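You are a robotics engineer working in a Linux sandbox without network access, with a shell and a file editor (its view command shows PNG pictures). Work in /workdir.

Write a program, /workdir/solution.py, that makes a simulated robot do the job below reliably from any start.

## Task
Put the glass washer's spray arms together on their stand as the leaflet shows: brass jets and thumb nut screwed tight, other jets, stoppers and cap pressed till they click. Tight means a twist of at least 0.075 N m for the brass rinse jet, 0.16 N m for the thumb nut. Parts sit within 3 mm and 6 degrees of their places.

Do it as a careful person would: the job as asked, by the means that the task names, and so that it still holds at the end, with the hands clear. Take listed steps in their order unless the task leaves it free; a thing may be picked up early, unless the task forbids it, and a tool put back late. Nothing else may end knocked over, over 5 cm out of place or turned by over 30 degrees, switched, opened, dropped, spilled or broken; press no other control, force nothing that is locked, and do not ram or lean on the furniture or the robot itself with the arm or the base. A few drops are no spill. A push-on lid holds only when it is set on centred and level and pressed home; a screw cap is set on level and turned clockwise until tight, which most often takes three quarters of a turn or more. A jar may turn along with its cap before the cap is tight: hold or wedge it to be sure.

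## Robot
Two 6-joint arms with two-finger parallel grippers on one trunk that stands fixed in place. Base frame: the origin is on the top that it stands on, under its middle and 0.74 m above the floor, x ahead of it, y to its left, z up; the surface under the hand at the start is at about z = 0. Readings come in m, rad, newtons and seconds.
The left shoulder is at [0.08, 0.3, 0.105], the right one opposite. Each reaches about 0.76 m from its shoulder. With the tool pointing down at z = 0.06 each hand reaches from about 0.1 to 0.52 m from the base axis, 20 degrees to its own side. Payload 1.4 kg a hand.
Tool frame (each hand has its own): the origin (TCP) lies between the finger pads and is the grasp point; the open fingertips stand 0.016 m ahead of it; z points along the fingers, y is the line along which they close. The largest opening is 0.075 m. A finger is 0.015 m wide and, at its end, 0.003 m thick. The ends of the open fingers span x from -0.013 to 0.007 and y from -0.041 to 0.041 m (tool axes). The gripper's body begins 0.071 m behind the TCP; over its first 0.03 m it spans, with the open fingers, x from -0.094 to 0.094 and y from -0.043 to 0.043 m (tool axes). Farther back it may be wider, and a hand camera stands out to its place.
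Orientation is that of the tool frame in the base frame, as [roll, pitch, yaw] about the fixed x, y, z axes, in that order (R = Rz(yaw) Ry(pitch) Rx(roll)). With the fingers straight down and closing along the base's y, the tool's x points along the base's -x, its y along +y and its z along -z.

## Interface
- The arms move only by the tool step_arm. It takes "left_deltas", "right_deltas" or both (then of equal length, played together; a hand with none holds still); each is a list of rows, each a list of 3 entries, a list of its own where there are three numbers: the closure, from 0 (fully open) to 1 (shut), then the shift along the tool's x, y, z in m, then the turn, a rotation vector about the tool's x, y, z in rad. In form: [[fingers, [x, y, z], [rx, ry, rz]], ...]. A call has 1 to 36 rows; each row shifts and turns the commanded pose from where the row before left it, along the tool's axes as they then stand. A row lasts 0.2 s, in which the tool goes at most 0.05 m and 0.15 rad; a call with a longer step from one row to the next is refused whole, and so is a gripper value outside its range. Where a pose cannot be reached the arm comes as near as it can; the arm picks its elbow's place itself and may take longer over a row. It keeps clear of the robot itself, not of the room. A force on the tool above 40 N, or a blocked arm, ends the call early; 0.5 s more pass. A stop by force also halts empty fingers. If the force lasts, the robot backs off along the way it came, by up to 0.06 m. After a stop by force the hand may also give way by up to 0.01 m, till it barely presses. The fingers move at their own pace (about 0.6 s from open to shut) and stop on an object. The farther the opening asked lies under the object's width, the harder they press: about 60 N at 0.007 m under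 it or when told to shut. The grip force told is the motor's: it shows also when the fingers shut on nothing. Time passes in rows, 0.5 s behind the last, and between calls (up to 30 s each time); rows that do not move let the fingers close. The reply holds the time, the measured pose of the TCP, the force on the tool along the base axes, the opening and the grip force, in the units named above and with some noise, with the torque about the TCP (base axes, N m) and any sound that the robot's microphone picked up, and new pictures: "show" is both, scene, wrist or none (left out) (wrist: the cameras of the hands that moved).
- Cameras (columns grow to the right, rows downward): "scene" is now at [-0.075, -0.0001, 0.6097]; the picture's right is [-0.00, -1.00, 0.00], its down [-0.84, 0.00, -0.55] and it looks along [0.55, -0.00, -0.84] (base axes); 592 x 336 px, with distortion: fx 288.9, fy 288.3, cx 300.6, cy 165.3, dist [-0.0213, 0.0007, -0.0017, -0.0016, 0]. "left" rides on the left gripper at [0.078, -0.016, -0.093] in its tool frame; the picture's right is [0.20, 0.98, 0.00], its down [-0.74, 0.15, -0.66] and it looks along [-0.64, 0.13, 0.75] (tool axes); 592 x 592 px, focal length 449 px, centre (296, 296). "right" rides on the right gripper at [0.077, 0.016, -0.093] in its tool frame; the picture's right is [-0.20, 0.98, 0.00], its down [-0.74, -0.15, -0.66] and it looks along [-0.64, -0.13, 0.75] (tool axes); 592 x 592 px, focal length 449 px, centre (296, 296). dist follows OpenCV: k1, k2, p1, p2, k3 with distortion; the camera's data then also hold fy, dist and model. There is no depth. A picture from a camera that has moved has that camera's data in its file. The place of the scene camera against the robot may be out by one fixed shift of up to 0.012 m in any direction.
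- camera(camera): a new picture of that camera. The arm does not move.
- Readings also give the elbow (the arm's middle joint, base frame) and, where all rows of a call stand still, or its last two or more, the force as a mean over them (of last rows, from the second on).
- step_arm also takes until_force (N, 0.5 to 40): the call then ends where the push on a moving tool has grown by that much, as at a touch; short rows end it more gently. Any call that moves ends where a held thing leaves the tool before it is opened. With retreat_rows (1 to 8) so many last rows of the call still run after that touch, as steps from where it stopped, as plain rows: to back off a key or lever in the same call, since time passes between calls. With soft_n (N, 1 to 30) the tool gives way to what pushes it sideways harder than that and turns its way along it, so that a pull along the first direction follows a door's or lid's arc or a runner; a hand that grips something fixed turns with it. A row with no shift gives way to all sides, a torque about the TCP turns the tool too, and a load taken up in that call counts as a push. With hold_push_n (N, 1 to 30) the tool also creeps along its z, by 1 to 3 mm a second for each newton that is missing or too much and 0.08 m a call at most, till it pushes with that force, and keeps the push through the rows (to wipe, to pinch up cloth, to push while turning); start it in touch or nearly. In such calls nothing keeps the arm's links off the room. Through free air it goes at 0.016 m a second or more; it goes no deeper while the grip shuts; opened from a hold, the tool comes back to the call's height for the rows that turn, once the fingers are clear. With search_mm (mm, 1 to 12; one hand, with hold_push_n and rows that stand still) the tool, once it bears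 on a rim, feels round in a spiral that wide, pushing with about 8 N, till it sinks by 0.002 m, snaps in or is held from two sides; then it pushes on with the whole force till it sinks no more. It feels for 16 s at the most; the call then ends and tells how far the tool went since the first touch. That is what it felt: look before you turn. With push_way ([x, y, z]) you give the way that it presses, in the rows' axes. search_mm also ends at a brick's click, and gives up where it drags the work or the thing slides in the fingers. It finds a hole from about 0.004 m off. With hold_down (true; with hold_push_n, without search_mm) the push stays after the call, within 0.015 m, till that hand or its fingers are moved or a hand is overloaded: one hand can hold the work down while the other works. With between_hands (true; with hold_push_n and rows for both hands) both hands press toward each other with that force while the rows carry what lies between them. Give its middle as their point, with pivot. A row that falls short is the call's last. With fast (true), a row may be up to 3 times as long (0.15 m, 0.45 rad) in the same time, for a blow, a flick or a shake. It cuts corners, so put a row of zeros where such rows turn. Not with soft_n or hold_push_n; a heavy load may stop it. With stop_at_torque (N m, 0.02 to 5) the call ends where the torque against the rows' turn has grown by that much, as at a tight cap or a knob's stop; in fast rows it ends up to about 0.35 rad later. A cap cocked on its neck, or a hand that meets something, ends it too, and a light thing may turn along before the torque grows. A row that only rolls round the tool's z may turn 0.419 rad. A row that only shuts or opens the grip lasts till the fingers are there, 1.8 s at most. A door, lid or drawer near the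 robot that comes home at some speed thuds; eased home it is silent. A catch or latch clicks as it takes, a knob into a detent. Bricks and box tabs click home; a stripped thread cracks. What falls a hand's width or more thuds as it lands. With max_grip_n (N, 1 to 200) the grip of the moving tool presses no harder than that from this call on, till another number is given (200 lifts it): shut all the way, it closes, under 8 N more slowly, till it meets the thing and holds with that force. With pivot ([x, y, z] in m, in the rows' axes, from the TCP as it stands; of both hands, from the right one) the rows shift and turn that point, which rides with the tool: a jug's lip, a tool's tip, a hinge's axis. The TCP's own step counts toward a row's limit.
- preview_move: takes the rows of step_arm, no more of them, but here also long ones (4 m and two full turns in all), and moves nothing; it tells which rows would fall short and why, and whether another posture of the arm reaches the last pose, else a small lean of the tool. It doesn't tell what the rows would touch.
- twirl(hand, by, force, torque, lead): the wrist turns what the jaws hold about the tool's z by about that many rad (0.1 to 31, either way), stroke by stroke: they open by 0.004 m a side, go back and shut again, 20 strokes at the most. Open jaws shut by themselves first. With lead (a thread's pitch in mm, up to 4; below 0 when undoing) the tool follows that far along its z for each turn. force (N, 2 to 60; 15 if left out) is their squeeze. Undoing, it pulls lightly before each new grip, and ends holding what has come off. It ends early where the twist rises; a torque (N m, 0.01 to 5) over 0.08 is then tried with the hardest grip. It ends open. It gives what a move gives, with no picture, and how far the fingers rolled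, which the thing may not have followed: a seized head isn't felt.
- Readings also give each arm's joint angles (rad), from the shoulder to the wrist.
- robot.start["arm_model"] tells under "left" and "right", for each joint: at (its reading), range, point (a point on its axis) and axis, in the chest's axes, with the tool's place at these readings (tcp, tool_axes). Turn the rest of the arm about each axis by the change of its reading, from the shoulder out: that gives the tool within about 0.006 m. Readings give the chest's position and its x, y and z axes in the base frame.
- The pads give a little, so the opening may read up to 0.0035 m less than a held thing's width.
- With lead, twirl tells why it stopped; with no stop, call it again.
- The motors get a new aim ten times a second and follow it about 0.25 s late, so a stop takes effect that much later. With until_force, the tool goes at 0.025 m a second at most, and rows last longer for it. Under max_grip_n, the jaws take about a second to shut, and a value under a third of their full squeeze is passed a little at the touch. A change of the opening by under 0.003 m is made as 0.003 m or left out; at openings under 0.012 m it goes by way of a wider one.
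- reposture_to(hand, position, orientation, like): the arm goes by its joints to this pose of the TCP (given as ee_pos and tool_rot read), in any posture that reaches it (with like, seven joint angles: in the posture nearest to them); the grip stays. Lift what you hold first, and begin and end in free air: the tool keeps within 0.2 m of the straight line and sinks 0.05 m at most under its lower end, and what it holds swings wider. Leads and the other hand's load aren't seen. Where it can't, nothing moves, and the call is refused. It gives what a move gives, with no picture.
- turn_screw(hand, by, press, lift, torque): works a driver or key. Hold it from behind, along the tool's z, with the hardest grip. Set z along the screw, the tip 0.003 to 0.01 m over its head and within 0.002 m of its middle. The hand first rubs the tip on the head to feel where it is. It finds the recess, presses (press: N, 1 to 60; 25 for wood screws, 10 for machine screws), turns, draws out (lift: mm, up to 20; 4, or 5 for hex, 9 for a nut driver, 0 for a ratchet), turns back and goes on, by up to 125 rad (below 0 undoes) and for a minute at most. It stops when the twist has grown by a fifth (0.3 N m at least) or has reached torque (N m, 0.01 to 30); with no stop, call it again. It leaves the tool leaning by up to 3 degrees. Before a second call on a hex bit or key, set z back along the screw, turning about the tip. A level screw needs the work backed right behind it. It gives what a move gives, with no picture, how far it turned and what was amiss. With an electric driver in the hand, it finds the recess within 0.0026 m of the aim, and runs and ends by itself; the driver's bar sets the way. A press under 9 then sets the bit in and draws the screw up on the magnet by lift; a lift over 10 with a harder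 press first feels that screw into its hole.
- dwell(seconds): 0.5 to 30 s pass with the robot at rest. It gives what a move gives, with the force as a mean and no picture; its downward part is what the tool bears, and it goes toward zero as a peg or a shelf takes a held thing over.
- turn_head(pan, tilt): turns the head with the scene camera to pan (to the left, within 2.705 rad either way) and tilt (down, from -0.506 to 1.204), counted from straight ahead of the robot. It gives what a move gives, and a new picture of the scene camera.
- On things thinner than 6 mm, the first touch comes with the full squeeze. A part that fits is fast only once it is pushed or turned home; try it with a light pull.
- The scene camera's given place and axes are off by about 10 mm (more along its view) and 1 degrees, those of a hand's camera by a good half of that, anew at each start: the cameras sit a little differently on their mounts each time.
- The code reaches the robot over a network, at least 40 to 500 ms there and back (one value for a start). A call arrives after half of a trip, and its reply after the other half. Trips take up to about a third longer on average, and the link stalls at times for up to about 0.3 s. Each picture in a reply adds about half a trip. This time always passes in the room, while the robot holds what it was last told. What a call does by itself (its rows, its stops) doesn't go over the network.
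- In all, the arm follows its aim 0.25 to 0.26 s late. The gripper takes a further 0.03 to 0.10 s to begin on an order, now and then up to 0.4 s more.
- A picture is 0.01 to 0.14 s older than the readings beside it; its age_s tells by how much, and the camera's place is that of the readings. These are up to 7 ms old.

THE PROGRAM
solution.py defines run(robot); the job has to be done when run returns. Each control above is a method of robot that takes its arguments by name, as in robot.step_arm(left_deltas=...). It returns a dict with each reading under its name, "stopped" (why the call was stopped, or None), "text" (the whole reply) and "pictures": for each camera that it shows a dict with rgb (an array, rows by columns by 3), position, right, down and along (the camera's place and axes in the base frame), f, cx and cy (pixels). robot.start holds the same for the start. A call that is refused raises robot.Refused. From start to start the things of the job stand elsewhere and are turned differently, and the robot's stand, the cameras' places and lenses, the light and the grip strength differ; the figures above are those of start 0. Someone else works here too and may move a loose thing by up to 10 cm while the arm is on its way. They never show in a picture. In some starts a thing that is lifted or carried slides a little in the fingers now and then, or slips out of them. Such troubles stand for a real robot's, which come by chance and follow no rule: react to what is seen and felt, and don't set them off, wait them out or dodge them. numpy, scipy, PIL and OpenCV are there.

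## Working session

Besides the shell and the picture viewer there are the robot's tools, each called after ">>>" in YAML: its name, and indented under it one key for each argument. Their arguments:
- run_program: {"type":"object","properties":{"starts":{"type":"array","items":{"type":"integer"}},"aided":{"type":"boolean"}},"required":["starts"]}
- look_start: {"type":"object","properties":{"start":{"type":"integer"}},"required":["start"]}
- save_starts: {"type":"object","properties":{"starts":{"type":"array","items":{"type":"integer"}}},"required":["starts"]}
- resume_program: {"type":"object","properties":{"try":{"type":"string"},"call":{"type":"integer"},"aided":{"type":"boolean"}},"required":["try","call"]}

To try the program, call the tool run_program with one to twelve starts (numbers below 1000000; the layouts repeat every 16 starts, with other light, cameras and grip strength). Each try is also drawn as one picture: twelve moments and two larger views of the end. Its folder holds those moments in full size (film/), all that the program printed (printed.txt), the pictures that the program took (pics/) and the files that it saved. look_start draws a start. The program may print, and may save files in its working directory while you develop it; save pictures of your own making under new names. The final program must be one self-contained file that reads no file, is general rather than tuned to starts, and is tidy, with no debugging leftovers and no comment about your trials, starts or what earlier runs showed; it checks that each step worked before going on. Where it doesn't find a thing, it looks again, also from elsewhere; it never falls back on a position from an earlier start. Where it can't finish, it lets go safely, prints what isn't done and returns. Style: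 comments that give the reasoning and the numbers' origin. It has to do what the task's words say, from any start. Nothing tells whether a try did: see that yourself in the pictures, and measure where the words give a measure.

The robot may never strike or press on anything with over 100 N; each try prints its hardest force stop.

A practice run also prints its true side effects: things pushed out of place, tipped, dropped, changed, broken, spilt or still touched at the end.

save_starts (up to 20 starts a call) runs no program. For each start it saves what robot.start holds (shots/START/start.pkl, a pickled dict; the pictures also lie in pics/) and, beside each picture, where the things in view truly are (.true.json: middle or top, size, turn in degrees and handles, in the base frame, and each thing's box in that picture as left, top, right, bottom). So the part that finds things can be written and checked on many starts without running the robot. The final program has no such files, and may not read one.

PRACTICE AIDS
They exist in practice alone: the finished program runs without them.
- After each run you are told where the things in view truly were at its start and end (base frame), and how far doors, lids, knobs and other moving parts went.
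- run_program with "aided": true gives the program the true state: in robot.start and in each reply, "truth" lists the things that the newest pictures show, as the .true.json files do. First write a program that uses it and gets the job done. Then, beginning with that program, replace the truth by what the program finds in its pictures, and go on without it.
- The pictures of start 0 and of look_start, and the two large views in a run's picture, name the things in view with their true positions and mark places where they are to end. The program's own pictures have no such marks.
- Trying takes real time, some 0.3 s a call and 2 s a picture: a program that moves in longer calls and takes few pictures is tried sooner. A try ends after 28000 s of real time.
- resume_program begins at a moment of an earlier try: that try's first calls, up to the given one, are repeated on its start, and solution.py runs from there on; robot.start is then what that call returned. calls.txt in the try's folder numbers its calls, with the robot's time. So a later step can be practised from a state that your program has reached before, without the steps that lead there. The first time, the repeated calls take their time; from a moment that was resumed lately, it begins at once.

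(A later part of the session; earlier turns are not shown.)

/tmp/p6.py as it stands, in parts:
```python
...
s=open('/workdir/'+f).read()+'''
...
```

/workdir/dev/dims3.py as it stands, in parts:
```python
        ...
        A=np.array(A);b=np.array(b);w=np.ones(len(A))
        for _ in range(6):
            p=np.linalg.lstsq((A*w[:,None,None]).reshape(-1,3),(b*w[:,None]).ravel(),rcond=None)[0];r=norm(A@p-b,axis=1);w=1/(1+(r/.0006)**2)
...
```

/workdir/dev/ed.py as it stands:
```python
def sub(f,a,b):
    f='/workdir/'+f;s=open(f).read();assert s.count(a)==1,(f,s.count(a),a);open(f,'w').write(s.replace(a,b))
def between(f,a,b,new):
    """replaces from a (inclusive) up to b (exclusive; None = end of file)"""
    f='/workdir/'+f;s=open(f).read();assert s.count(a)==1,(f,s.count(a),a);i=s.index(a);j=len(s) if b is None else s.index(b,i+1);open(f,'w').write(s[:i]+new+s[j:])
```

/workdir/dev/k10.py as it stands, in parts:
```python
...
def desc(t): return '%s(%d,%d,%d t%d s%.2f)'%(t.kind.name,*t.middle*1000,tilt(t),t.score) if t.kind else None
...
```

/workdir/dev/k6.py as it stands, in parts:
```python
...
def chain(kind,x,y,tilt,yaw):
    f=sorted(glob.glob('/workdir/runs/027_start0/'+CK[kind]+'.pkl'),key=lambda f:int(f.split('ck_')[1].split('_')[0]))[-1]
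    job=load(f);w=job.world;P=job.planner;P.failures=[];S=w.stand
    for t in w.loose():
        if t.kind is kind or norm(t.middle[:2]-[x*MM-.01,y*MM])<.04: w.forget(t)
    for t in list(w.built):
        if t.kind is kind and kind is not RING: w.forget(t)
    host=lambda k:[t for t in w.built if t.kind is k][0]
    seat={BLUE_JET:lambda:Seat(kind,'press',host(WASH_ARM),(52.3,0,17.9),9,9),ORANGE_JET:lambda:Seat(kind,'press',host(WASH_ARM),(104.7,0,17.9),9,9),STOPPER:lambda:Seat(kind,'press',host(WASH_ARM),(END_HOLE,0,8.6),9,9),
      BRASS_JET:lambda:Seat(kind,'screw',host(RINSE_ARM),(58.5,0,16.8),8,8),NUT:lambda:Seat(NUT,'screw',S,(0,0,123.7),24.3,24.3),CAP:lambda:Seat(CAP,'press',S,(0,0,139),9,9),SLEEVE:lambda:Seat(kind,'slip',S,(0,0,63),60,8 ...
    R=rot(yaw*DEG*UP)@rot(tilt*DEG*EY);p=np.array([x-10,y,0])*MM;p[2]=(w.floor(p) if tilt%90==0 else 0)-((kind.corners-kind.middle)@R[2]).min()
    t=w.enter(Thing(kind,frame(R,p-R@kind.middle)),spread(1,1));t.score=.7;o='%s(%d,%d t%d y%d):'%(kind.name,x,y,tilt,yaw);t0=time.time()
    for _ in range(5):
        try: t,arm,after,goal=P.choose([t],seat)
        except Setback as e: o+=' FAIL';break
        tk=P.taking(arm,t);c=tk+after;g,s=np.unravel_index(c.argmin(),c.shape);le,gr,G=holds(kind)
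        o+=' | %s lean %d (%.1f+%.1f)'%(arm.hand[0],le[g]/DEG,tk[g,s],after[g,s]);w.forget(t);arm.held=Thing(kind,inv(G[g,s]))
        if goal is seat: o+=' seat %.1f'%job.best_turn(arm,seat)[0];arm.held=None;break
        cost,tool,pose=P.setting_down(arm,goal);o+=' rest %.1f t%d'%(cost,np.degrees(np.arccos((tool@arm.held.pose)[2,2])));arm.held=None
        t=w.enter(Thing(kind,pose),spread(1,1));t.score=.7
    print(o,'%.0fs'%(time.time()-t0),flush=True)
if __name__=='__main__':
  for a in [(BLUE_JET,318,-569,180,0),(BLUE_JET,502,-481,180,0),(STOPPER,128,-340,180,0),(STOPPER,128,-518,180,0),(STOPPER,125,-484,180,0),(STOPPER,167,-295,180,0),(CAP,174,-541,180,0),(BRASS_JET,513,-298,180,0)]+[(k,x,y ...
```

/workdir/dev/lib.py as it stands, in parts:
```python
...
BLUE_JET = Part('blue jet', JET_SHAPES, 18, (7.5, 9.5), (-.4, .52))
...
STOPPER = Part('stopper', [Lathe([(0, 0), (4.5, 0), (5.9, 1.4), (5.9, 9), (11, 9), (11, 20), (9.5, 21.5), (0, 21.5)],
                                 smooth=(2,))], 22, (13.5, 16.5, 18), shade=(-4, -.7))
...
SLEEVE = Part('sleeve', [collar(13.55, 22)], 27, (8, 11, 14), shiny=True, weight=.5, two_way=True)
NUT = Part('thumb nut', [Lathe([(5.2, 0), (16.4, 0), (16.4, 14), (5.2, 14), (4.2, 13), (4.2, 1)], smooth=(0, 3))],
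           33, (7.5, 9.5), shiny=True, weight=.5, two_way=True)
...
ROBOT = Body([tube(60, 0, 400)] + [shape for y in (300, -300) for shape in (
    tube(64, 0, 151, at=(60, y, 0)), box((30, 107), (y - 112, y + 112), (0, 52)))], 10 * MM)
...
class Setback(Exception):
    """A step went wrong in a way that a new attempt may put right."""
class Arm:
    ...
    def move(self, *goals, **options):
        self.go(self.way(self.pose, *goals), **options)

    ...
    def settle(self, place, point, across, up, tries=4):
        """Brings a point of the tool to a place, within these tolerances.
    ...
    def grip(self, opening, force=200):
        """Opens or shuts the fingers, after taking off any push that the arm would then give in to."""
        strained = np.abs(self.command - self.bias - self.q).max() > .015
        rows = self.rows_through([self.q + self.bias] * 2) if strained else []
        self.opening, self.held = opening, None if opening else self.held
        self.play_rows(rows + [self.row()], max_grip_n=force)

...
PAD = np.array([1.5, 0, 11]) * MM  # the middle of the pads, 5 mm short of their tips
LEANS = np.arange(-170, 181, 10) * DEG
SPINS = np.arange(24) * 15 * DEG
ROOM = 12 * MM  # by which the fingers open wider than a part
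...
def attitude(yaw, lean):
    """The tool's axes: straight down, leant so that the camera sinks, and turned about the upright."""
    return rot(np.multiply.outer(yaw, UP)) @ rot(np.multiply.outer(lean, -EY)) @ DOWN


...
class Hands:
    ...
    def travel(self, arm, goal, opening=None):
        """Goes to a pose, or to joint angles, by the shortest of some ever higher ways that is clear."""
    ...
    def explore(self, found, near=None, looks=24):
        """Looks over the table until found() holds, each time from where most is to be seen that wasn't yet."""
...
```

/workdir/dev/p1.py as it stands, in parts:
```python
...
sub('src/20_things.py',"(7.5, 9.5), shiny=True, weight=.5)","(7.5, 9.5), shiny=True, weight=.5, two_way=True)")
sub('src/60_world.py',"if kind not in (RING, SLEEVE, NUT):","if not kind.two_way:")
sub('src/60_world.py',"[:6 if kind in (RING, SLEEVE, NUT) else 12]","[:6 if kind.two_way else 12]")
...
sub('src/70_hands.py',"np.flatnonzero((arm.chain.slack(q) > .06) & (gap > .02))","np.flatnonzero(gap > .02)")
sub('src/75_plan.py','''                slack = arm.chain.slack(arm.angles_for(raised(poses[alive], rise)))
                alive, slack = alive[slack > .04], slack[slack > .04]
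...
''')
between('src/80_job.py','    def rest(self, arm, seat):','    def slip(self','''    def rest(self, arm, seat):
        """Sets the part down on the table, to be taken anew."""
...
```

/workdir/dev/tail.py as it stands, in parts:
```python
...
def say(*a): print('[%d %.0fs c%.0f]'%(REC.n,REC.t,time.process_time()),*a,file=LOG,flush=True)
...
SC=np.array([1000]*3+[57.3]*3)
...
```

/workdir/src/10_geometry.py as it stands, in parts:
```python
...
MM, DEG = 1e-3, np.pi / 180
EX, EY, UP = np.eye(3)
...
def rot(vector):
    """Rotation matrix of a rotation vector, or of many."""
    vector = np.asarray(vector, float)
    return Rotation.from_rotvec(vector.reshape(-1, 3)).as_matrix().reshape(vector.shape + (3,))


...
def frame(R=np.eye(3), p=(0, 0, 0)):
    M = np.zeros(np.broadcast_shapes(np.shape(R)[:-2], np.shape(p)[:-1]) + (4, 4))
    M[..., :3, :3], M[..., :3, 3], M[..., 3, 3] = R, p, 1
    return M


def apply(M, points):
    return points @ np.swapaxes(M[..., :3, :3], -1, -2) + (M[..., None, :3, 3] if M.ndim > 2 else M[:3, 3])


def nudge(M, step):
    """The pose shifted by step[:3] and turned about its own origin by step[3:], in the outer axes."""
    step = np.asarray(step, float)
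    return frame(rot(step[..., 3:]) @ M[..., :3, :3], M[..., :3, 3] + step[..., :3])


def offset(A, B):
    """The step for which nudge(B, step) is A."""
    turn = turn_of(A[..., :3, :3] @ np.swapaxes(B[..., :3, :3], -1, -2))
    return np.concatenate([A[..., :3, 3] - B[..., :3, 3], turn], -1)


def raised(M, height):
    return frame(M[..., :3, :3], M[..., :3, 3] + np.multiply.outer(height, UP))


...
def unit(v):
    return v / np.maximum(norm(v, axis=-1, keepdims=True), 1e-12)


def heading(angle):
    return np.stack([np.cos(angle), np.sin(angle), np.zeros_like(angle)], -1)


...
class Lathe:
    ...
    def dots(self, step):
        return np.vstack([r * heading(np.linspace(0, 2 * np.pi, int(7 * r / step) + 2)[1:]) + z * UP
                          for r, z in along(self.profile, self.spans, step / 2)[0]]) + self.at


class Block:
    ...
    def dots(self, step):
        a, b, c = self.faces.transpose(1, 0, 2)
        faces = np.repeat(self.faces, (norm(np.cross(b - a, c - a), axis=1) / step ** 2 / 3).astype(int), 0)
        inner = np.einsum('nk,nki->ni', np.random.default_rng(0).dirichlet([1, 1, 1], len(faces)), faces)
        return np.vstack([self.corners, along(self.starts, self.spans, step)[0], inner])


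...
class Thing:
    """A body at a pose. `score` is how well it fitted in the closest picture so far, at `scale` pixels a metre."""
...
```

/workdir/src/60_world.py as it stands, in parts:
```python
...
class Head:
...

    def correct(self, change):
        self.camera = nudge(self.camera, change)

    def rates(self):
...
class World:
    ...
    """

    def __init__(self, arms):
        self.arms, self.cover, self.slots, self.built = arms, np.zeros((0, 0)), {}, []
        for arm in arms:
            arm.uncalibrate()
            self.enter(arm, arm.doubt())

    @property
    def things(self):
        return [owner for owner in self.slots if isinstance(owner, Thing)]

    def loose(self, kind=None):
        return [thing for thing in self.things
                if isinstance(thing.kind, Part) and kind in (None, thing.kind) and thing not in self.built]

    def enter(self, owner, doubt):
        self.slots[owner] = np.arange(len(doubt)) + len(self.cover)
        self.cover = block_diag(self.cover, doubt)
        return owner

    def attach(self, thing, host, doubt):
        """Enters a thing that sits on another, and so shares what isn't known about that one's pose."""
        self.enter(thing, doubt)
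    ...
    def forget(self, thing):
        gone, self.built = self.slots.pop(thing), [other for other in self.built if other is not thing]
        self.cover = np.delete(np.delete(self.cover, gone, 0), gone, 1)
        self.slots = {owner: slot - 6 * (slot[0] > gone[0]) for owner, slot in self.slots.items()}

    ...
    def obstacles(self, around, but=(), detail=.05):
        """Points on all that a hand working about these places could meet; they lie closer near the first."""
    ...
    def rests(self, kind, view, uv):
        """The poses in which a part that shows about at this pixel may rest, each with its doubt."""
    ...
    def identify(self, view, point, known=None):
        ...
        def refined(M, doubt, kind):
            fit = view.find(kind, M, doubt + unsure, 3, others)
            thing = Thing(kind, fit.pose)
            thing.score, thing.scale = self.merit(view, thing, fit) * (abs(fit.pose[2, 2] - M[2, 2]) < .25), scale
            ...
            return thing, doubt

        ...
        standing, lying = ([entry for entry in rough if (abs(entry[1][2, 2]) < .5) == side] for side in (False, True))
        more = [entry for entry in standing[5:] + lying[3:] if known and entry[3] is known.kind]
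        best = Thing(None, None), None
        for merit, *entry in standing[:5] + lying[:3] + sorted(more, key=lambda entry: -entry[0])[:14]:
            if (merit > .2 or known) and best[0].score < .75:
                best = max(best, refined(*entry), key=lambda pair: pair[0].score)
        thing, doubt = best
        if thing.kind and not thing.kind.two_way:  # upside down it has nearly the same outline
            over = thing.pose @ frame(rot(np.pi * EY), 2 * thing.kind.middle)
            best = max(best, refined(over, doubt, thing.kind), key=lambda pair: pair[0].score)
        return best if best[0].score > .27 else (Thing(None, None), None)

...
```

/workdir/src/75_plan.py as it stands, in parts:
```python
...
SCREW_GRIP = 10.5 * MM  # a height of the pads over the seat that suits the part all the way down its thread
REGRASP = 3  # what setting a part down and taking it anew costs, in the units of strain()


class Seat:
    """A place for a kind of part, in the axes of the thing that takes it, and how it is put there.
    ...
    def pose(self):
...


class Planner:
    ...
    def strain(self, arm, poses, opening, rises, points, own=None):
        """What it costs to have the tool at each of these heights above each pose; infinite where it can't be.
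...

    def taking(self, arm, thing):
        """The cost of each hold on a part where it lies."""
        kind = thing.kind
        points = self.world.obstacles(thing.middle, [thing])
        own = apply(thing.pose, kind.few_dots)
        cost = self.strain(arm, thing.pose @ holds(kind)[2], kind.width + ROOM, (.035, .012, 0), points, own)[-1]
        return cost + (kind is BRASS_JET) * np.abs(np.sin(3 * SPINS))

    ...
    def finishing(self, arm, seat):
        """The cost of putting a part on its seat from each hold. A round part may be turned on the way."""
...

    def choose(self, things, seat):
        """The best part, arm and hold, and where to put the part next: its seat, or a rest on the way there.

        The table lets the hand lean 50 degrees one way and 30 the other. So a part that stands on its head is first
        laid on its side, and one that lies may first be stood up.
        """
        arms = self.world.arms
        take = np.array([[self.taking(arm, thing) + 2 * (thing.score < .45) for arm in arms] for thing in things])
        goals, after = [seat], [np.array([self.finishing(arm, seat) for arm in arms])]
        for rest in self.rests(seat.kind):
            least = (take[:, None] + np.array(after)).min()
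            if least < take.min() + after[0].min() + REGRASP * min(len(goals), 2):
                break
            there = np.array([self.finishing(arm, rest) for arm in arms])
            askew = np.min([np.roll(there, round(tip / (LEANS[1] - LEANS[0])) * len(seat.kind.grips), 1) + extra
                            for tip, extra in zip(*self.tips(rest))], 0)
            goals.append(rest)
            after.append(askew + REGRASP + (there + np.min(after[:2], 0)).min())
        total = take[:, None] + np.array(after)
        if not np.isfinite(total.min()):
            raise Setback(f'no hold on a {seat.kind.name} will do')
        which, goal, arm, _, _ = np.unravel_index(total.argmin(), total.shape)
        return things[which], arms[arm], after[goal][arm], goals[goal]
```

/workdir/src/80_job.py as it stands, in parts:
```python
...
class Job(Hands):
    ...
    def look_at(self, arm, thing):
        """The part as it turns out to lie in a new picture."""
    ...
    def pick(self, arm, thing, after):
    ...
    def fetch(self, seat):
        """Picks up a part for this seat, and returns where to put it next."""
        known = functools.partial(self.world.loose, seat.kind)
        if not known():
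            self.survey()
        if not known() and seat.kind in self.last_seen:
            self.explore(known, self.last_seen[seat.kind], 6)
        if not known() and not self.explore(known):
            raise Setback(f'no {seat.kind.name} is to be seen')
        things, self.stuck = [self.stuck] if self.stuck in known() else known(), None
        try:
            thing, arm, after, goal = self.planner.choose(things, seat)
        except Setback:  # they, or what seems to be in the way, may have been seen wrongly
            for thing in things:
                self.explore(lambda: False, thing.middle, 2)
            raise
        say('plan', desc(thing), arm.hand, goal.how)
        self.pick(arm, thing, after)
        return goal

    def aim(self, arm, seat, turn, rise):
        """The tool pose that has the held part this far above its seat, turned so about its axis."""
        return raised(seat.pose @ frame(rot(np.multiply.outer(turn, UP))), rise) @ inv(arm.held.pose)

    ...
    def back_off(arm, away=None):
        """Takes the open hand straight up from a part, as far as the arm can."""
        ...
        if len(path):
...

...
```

```bash
cd /workdir/dev; python3 - <<'E'
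from ed import *
sub('src/75_plan.py',"""REGRASP = 3  # what setting a part down and taking it anew costs, in the units of strain()
""","""REGRASP = 3  # what setting a part down and taking it anew costs, in the units of strain()
AWKWARD = 7  # in the same units: rather than take a part at such a cost, the hand first pushes it elsewhere
FORK = 9 * MM  # a round part that is pushed stays between finger tips this far apart
""")
between('src/75_plan.py',"    def choose(self",None,'''    def choose(self, things, seat):
        """The best part to take and what that costs; the arm, what each hold costs it later, and where the part
        goes next: to its seat, or to a rest on the way there.

        The table lets the hand lean 50 degrees one way and 30 the other. So a part that stands on its head is first
        laid on its side, and one that lies may first be stood up.
        """
        arms = self.world.arms
        goals, after = [seat], [np.array([self.finishing(arm, seat) for arm in arms])]
        for thing in things:
            if thing.kind.two_way and abs(thing.pose[2, 2]) < .5:  # either end may become its top
                thing.pose = min(thing.pose, thing.flipped, key=lambda pose: np.min(
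                    after[0] + [self.taking(arm, Thing(thing.kind, pose), thing) for arm in arms]))
        take = np.array([[self.taking(arm, thing) for arm in arms] for thing in things])
        unsure = np.array([2 * (thing.score < .42) for thing in things]).reshape(-1, 1, 1, 1, 1)
        for rest in self.rests(seat.kind):
            if (take[:, None] + np.array(after)).min() < take.min() + after[0].min() + REGRASP * min(len(goals), 2):
                break
            there = np.array([self.finishing(arm, rest) for arm in arms])
            askew = np.min([np.roll(there, round(tip / (LEANS[1] - LEANS[0])) * len(seat.kind.grips), 1) + extra
                            for tip, extra in zip(*self.tips(rest))], 0)
            goals.append(rest)
            after.append(askew + REGRASP + (there + np.min(after[:2], 0)).min())
        total = take[:, None] + np.array(after) + unsure
        if not np.isfinite(total.min()):
            return max(things, key=lambda thing: thing.score), np.inf, None, None, None
        which, goal, arm, *hold = np.unravel_index(total.argmin(), total.shape)
        return things[which], take[(which, arm, *hold)], arms[arm], after[goal][arm], goals[goal]

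    def shoving(self, thing):
        """The best arm, first tool pose and shift for pushing a part to where there is more room, if there is one."""
        world, start, own = self.world, thing.middle, apply(thing.pose, thing.kind.few_dots)
        radius, points = norm((thing.dots - start)[:, :2], axis=1).max(), world.obstacles(start, [thing])
        lengths = np.arange(0, .14, .01)
        paths = start + lengths[:, None] * heading(SPINS)[:, None]
        about = np.vstack([points, ROBOT.dots])
        room = cKDTree(about[about[:, 2] < .06, :2]).query(paths[..., :2])[0]
        floor = world.floor(paths, .7 * radius)
        # A part can be pushed off a board, but not onto one.
        clear = (room > min(room[0, 0], radius + 5 * MM) - 2 * MM) & (np.diff(floor, prepend=floor[0, 0]) <= 0)
        worth = np.minimum(room, .06) - 2 * (world.floor(paths, .03) - world.floor(paths, -.01)) - .08 * lengths
        worth = np.where(np.cumprod(clear, 1) * (lengths > .02), worth - worth[0, 0], -1)
        # The flat side of the fingers leads, or else their slanting back, leant till it is steep.
        back, lean, roll, height = np.array([(back, lean + 35 * back, *rest) for back in (0, 1) for lean, *rest in
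                                             itertools.product((-15, 0, 15), range(-36, 37, 9), (3.5, 11))]).T
        options = [(np.inf, None)]
        for k in np.flatnonzero(worth.max(1) > 0):
            shift = paths[k, worth[k].argmax()] - start
            R = attitude(SPINS[k] + np.pi * (1 - back), lean * DEG) @ rot(np.outer(roll * DEG, EX))
            tips = (start - unit(shift) * (radius + 8 * MM)) * [1, 1, 0] + np.outer(
                world.floor(start, -.5 * radius) + height * MM + FORK / 2 * np.abs(np.sin(roll * DEG)), UP)
            poses = frame(R, tips - R @ (PAD + 5 * MM * UP))
            for arm in world.arms:
                cost = self.strain(arm, poses, FORK, (.035, .012, 0), points, own)[-1]
                for share in np.linspace(0, 1, 5)[1:] * np.isfinite(cost).any():
                    cost = np.maximum(cost, self.strain(arm, nudge(poses, np.r_[share * shift, 0, 0, 0]), FORK, (0, 0), points)[0])
                cost = cost + back + height / 7 + (roll / 40) ** 2 + ((lean - 35 * back) / 20) ** 2 - 150 * worth[k].max()
                options.append((cost.min(), (arm, poses[cost.argmin()], shift)))
        return min(options, key=lambda option: option[0])[1]
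''')
sub('src/75_plan.py',"""    def taking(self, arm, thing):
        \"\"\"The cost of each hold on a part where it lies.\"\"\"
        kind = thing.kind
        points = self.world.obstacles(thing.middle, [thing])""","""    def taking(self, arm, thing, *same):
        \"\"\"The cost of each hold on a part where it lies.\"\"\"
        kind = thing.kind
        points = self.world.obstacles(thing.middle, [thing, *same])""")
sub('src/10_geometry.py',"""    def correct(self, change):
        self.pose = nudge(self.pose, change)
""","""    @property
    def flipped(self):
        \"\"\"Its pose if it lay in the same place end for end.\"\"\"
        return self.pose @ frame(rot(np.pi * EY), 2 * self.kind.middle)

    def correct(self, change):
        self.pose = nudge(self.pose, change)
""")
sub('src/60_world.py',"""            over = thing.pose @ frame(rot(np.pi * EY), 2 * thing.kind.middle)
            best = max(best, refined(over, doubt, thing.kind), key=lambda pair: pair[0].score)""","""            best = max(best, refined(thing.flipped, doubt, thing.kind), key=lambda pair: pair[0].score)""")
between('src/80_job.py',"        try:\n            thing, arm, after, goal = self.planner.choose","    def aim(self",'''        thing, cost, arm, after, goal = self.planner.choose(things, seat)
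        say('plan', desc(thing), '%.1f' % cost, arm and arm.hand, goal and goal.how)
        shove = cost > AWKWARD and thing.score > .3 and not seat.kind.long and self.planner.shoving(thing)
        if shove:
            self.shove(thing, *shove)
            raise Setback(f'the {seat.kind.name} is hard to get at')
        if not arm:  # it, or what seems to be in the way, may have been seen wrongly
            self.explore(lambda: False, thing.middle, 2)
            raise Setback(f'no hold on a {seat.kind.name} will do')
        self.pick(arm, thing, after)
        return goal

    def shove(self, thing, arm, first, shift):
        """Pushes a part along the table with the finger tips."""
        self.trying, before = (arm, first), thing.middle
        say('shove', arm.hand, (shift * 1000).round(), first[:3, 0], first[:3, 2])
        self.travel(arm, raised(first, .035), thing.kind.width + ROOM)
        thing = self.look_at(arm, thing)
        first = nudge(first, np.r_[(thing.middle - before)[:2], 0, 0, 0, 0])
        arm.grip(FORK)
        arm.move(raised(first, .012), first, pace=.008)
        arm.settle(apply(first, PAD), PAD, 2.5 * MM, 1.5 * MM)
        say('behind', (offset(arm.pose, first) * SC).round(1))
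        self.trying = None
        self.world.forget(thing)
        self.last_seen[thing.kind] = thing.middle + shift
        arm.move(nudge(first, np.r_[shift, 0, 0, 0]), pace=.006)
        say('shoved', (offset(arm.pose, nudge(first, np.r_[shift, 0, 0, 0])) * SC).round(1))
        self.back_off(arm)
        arm.grip(.075)

''')
E
cd ..; ./build.sh; cd dev; python3 - <<'E'
from ed import *
sub('dev/k6.py',"""        try: t,arm,after,goal=P.choose([t],seat)
        except Setback as e: o+=' FAIL';break
""","""        t,cost,arm,after,goal=P.choose([t],seat)
        if cost>AWKWARD:
            t1=time.time();s=P.shoving(t)
            if s: o+=' | (%.1f) shove %s %s x%s z%s %.0fs'%(cost,s[0].hand[0],(s[2][:2]*1000).round(),s[1][:3,0].round(1),s[1][:3,2].round(1),time.time()-t1);t.pose=nudge(t.pose,np.r_[s[2]*(1-11*MM/norm(s[2])),0,0,0]);t.pose=raised(t.pose,w.floor(t.middle,-.005)-t.dots[:,2].min());continue
        if not arm: o+=' FAIL';break
""")
sub('dev/k6.py',"for _ in range(5):","for _ in range(6):")
between('dev/k6.py',"  for a in [(BLUE",None,"""  L=[(STOPPER,128,-340,180,0),(STOPPER,124,-340,180,0),(STOPPER,167,-295,180,0),(STOPPER,163,-295,0,0),(STOPPER,151,-325,90,168),(STOPPER,155,-325,90,90),(NUT,175,-291,23,180),(NUT,170,-291,23,180)]+[(k,x,y,90,yaw) for k,x,y in [(SLEEVE,450,104),(BLUE_JET,490,-310),(BLUE_JET,163,-485)] for yaw in (0,90)]
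  for a in L[int(sys.argv[1])::2]: chain(*a)
""")
E
(python3 k6.py 0 & python3 k6.py 1; wait) 2>&1
```

```text
stopper(128,-340 t180 y0): | (inf) shove r [  -0. -140.] x[ 0.   0.9 -0.3] z[-0.6 -0.3 -0.8] 2s | r lean 150 (1.4+11.5) rest 1.2 t100 | l lean 59 (0.9+5.9) rest 2.2 t9 | r lean 0 (-0.0+0.7) seat 0.7 16s
stopper(124,-340 t180 y0): | (inf) shove r [  -0. -140.] x[ 0.   0.9 -0.3] z[-0.6 -0.3 -0.8] 2s | r lean 150 (1.4+11.5) rest 1.2 t100 | l lean 59 (0.9+5.9) rest 2.2 t9 | r lean 0 (-0.0+0.7) seat 0.7 17s
stopper(163,-295 t0 y0): | r lean -20 (0.2+2.0) seat 1.1 3s
stopper(155,-325 t90 y90): | (inf) shove r [ 0. 90.] x[ 0.   1.  -0.3] z[-0.3 -0.2 -0.9] 1s | r lean 90 (1.2+9.3) rest 0.0 t89 | r lean 59 (0.8+5.9) rest 2.2 t9 | r lean 0 (0.0+0.7) seat 0.7 17s
stopper(167,-295 t180 y0): | (inf) shove r [16. 58.] x[0.3 1.  0. ] z[-0.3  0.1 -1. ] 5s | l lean -140 (1.9+11.6) rest 1.8 t110 | l lean 59 (0.9+5.9) rest 2.2 t10 | r lean 0 (0.0+0.7) seat 0.7 23s
thumb nut(170,-291 t23 y180): | (inf) shove r [16. 58.] x[0.3 1.  0. ] z[-0.2  0.  -1. ] 3s | r lean -29 (0.9+3.1) seat 1.3 8s
sleeve(450,104 t90 y90): | r lean -40 (0.7+1.3) seat 0.9 4s
blue jet(490,-310 t90 y90): | (inf) shove r [ 16. -58.] x[ 0.3 -1.   0. ] z[ 0.  0. -1.] 3s | r lean -90 (0.0+9.6) rest 0.0 t89 | l lean 59 (0.8+5.8) rest 2.0 t20 | r lean 0 (0.0+0.4) seat 0.4 13s
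stopper(151,-325 t90 y168): | (inf) shove r [-10. -39.] x[-0.3 -1.   0. ] z[-0.4  0.1 -0.9] 3s | (inf) shove r [ -8. -29.] x[-0.3 -1.   0. ] z[-0.3  0.1 -1. ] 1s | (inf) shove r [  -0. -100.] x[-0. -1.  0.] z[-0.6  0.  -0.8] 1s | r lean -40 (2.2+5.5) rest 1.8 t10 | r lean 0 (-0.0+0.7) seat 0.7 24s
thumb nut(175,-291 t23 y180): | (inf) shove r [16. 58.] x[0.3 1.  0. ] z[-0.2  0.  -1. ] 4s | r lean -20 (0.5+2.1) seat 1.1 8s
blue jet(163,-485 t90 y90): | (inf) shove r [-21. -21.] x[-0.7 -0.7  0. ] z[ 0.  0. -1.] 3s | r lean -50 (1.2+5.5) rest 1.8 t20 | r lean 0 (0.0+0.4) seat 0.4 10s
sleeve(450,104 t90 y0): | r lean -40 (1.4+1.3) seat 0.9 3s
blue jet(490,-310 t90 y0): | r lean 119 (0.8+10.4) rest 0.5 t100 | r lean 59 (0.8+5.8) rest 1.7 t9 | r lean 0 (0.0+0.4) seat 0.4 6s
blue jet(163,-485 t90 y0): | r lean 90 (0.0+9.6) rest 0.0 t89 | r lean 59 (0.8+5.8) rest 1.7 t9 | r lean 0 (0.0+0.4) seat 0.4 7s
```

```bash
cd /workdir && ls && wc -l src/* dev/*.py && cat build.sh && cat dev/exp.py && cat dev/tail.py
```

```text
__pycache__
build.sh
dev
pics
runs
shots
solution.py
src
start0
tmp
   253 src/10_geometry.py
   128 src/20_things.py
   220 src/30_vision.py
    67 src/40_chain.py
   272 src/50_arm.py
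   405 src/60_world.py
   170 src/70_hands.py
   197 src/75_plan.py
   400 src/80_job.py
    29 dev/a1.py
    26 dev/a2.py
    35 dev/a3.py
    34 dev/a4.py
    26 dev/a5.py
    18 dev/a6.py
    39 dev/a7.py
    21 dev/b1.py
    25 dev/b2.py
    79 dev/base.py
    18 dev/crop.py
    21 dev/d1.py
    19 dev/d2.py
    22 dev/d3.py
    49 dev/dims.py
    41 dev/dims2.py
    23 dev/dims3.py
    19 dev/e1.py
    21 dev/e2.py
    38 dev/e3.py
    32 dev/e4.py
     5 dev/ed.py
    24 dev/exp.py
    16 dev/f1.py
    42 dev/f2.py
    20 dev/f3.py
    11 dev/f4.py
    22 dev/f5.py
    27 dev/f6.py
     5 dev/f7.py
    14 dev/f8.py
     5 dev/f9.py
    16 dev/fake.py
     7 dev/g1.py
    10 dev/g2.py
    12 dev/h1.py
    18 dev/h2.py
     5 dev/h3.py
    11 dev/h4.py
     9 dev/h5.py
    17 dev/k1.py
    11 dev/k10.py
    19 dev/k11.py
    33 dev/k12.py
    11 dev/k13.py
    25 dev/k14.py
    19 dev/k15.py
    18 dev/k16.py
    24 dev/k17.py
    32 dev/k18.py
    20 dev/k19.py
    14 dev/k2.py
    11 dev/k20.py
    10 dev/k21.py
     9 dev/k22.py
    13 dev/k23.py
    20 dev/k3.py
    21 dev/k4.py
    16 dev/k5.py
    31 dev/k6.py
    15 dev/k7.py
    13 dev/k8.py
    12 dev/k9.py
  2112 dev/lib.py
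   341 dev/lib0.py
     6 dev/m.py
    46 dev/models.py
   150 dev/p1.py
    60 dev/tail.py
    14 dev/util.py
   196 dev/vis.py
  6365 total
#!/bin/sh
# ./build.sh: lib.py only; ./build.sh dev: solution.py = sections + dev/tail.py + dev/exp.py; ./build.sh final: sections only
cd /workdir; cat src/*.py > dev/lib.py
[ "$1" = final ] && cp dev/lib.py solution.py
[ "$1" = dev ] && cat dev/lib.py dev/tail.py dev/exp.py > solution.py
python3 -m py_compile dev/lib.py solution.py
def experiment(robot):
    import re
    global ROBOT
    start=robot.start;fresh=Job(robot)
    for arm in fresh.arms:
        high=arm.angles-[0,.3,0,0,0,0];arm.follow(np.vstack([np.linspace(arm.angles,high,8),np.linspace(high,PARKED,30)]),.04)
    job=load('/workdir/runs/027_start3/ck_188_stopper.pkl');w=job.world;P=job.planner;P.failures=[]
    for t in w.loose(): w.forget(t)
    ROBOT=Body([tube(60,0,400)]+[tube(40,0,140,at=(60,y,0)) for y in (300,-300)],10*MM);out=[]
    for name,kind,x,y,tilt,yaw in [('a',STOPPER,139,-322,90,180),('b',STOPPER,153,-293,180,0),('c',NUT,161,-289,23,180),('d',STOPPER,114,-338,180,0),('e',STOPPER,139,-322,180,0)]:
        R=rot(yaw*DEG*UP)@rot(tilt*DEG*EY);p=np.array([x,y,0])*MM;p[2]=-((kind.corners-kind.middle)@R[2]).min();t=Thing(kind,frame(R,p-R@kind.middle))
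        for arm,real in zip(job.arms,fresh.arms):
            cost=P.taking(arm,t);le,gr,G=holds(kind);real.opening=kind.width+ROOM;real.play_rows([real.row()]);res=[]
            idx=np.argwhere(np.isfinite(cost)&(gr==kind.grips[0])[:,None])
            for g,s in idx[np.argsort(cost[tuple(idx.T)])][:110]:
                M=t.pose@G[g,s];inward=unit((np.array([.06,-.3,0])-M[:3,3])*[1,1,0])
                qs=arm.angles_for(np.array([raised(M,.03),raised(M,.015),M]+[frame(M[:3,:3],M[:3,3]+inward*d*MM) for d in (3,6,9,12)]))
                if np.isnan(qs).any(): continue
                way=arm.chain.tool(np.vstack([np.linspace(real.command,qs[0],9),qs[1:]]));S=inv(way[:-1])@way[1:]
                text=robot.preview_move(**{arm.hand+'_deltas':[real.row(s) for s in S]})['text'];m=re.search(r'\(row (\d+): ([^;]*)',text)
                row=int(m.group(1)) if m else 15;res.append((row,cost[g,s],le[g],s,qs[2],m and m.group(2)));out.append((name,arm.hand,way,text))
            say(name,arm.hand,len(idx),np.bincount([r[0] for r in res],minlength=16)[6:],set(r[5] for r in res))
            for r in [r for r in res if r[0]>10][:7]: say('   margin',(r[0]-11)*3,'cost %.1f lean %d spin %d'%(r[1],r[2]/DEG,r[3]*15),r[4])
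    pickle.dump(out,open('probe.pkl','wb'))
# ---- development only
import pickle,io,time,os,sys,traceback
np.set_printoptions(suppress=True,linewidth=200,precision=2)
G=globals();KEEP=True
class Pk(pickle.Pickler):
    def persistent_id(s,o):
        if isinstance(o,Rec): return 'robot'
        if isinstance(o,(type,Body)):
            for n,x in G.items():
                if x is o and (isinstance(o,Body) or o.__module__==Body.__module__): return n
class Un(pickle.Unpickler):
    def persistent_load(s,n): return REC if n=='robot' else G[n]
class Rec:
    def __init__(s,robot): s.robot,s.start,s.Refused,s.n,s.log,s.t=robot,robot.start,robot.Refused,0,[],0
    def __getattr__(s,n):
        def f(**k):
            r=getattr(s.robot,n)(**k);s.n+=1;s.t=r.get('time',s.t);s.log.append((n,k,r))
            if r.get('stopped'): say('STOPPED',n,r['stopped'])
            for key in r:
                if 'heard' in key or 'out of reach' in key: say('  >>',key,r[key])
            return r
        return f
def say(*a): print('[%d %.0fs c%.0f]'%(REC.n,REC.t,time.process_time()),*a,file=LOG,flush=True)
def save(job,name):
    with open('ck_%d_%s.pkl'%(REC.n,name.replace(' ','_')),'wb') as f: Pk(f).dump((job,REC.n,REC.start))
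def load(path):
    job,REC.n,REC.start=Un(open(path,'rb')).load();return job
def overlay(v,things,k=1,gap=5):
    im=cv2.resize((255*(v.rgb[:,:,::-1]/255.)**.75).astype(np.uint8),None,fx=k,fy=k,interpolation=cv2.INTER_CUBIC)
    for t,col,oth in things:
        for p in v.draw(*v.edges(t.kind,t.pose,gap,oth),t.pose)[1]: cv2.circle(im,tuple((((p+.5)*k-.5)*8).astype(int)),7,col,-1,cv2.LINE_AA,3)
    return np.ascontiguousarray(im[::-1,::-1])
def nm(t): return getattr(t.kind,'name',None) or [n for n,x in G.items() if x is t.kind][0]
def desc(t): return '%s(%d,%d,%d t%d s%.2f)'%(nm(t),*t.middle*1000,np.degrees(np.arccos(np.clip(t.pose[2,2],-1,1))),t.score)
SC=np.array([1000]*3+[57.3]*3)
_look=Hands.look
def look(self,arm,*a,**k):
    p0=arm.pose_at(arm.angles);a0=arm.angles;before=set(self.world.things);v=_look(self,arm,*a,**k);w=self.world
    o='look %s d=%s'%(arm.hand[0],(offset(arm.pose_at(a0),p0)*SC).round(1))+' '+' '.join('%s:%.2f/%.2f'%(nm(t)[:5],f.score,f.all_round) for t,f in v.fits.items() if f.score and t.kind.radius>.05)
    if arm.held: h=arm.held;o+=' HELD %.2f p%s ax%s'%(h.score,(h.pose[:3,3]*1000).round(1),(h.pose[:3,2]).round(3))
    o+=''.join(' +'+desc(t) for t in w.things if t not in before)+''.join(' -'+desc(t) for t in before if t not in w.slots)
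    say(o);free=v.free;v.free=np.ones_like(free)
    L=[(t,(0,255,0) if isinstance(t.kind,Part) else (0,0,255),w.in_front(v,t.middle,t.kind.radius,t)+arm.fingers()) for t in v.fits if t in w.slots]
    if arm.held: L.append((Thing(arm.held.kind,arm.pose@arm.held.pose),(0,255,255),arm.fingers()))
    im=overlay(v,L,1.5);v.free=free;cv2.putText(im,str(REC.n),(5,25),0,.9,(0,255,255),2);cv2.imwrite('v%03d.jpg'%REC.n,im);return v
Hands.look=look
_follow=Arm.follow;MOVES=[]
def follow(self,path,pace=.015,free=True,**k):
    q=self.timed(path,pace,k.get('fast',False));b=self.bias;r=_follow(self,path,pace,free,**k)
    if free and not r: MOVES.append((REC.n,self.hand,q,self.angles,b))
    return r
Arm.follow=follow
real_run=run
def run(robot):
    global REC,LOG
    REC=Rec(robot);LOG=open('log.txt','w')
    try: experiment(REC)
    except Exception: traceback.print_exc(file=LOG);traceback.print_exc(limit=-2)
    finally:
        say('end');pickle.dump(MOVES,open('moves.pkl','wb'));pickle.dump((REC.start,[(n,k,{a:({c:{x:y for x,y in p.items() if x!='rgb' or KEEP} for c,p in b.items()} if a=='pictures' else b) for a,b in r.items()}) for n,k,r in REC.log]),open('log.pkl','wb'))
```

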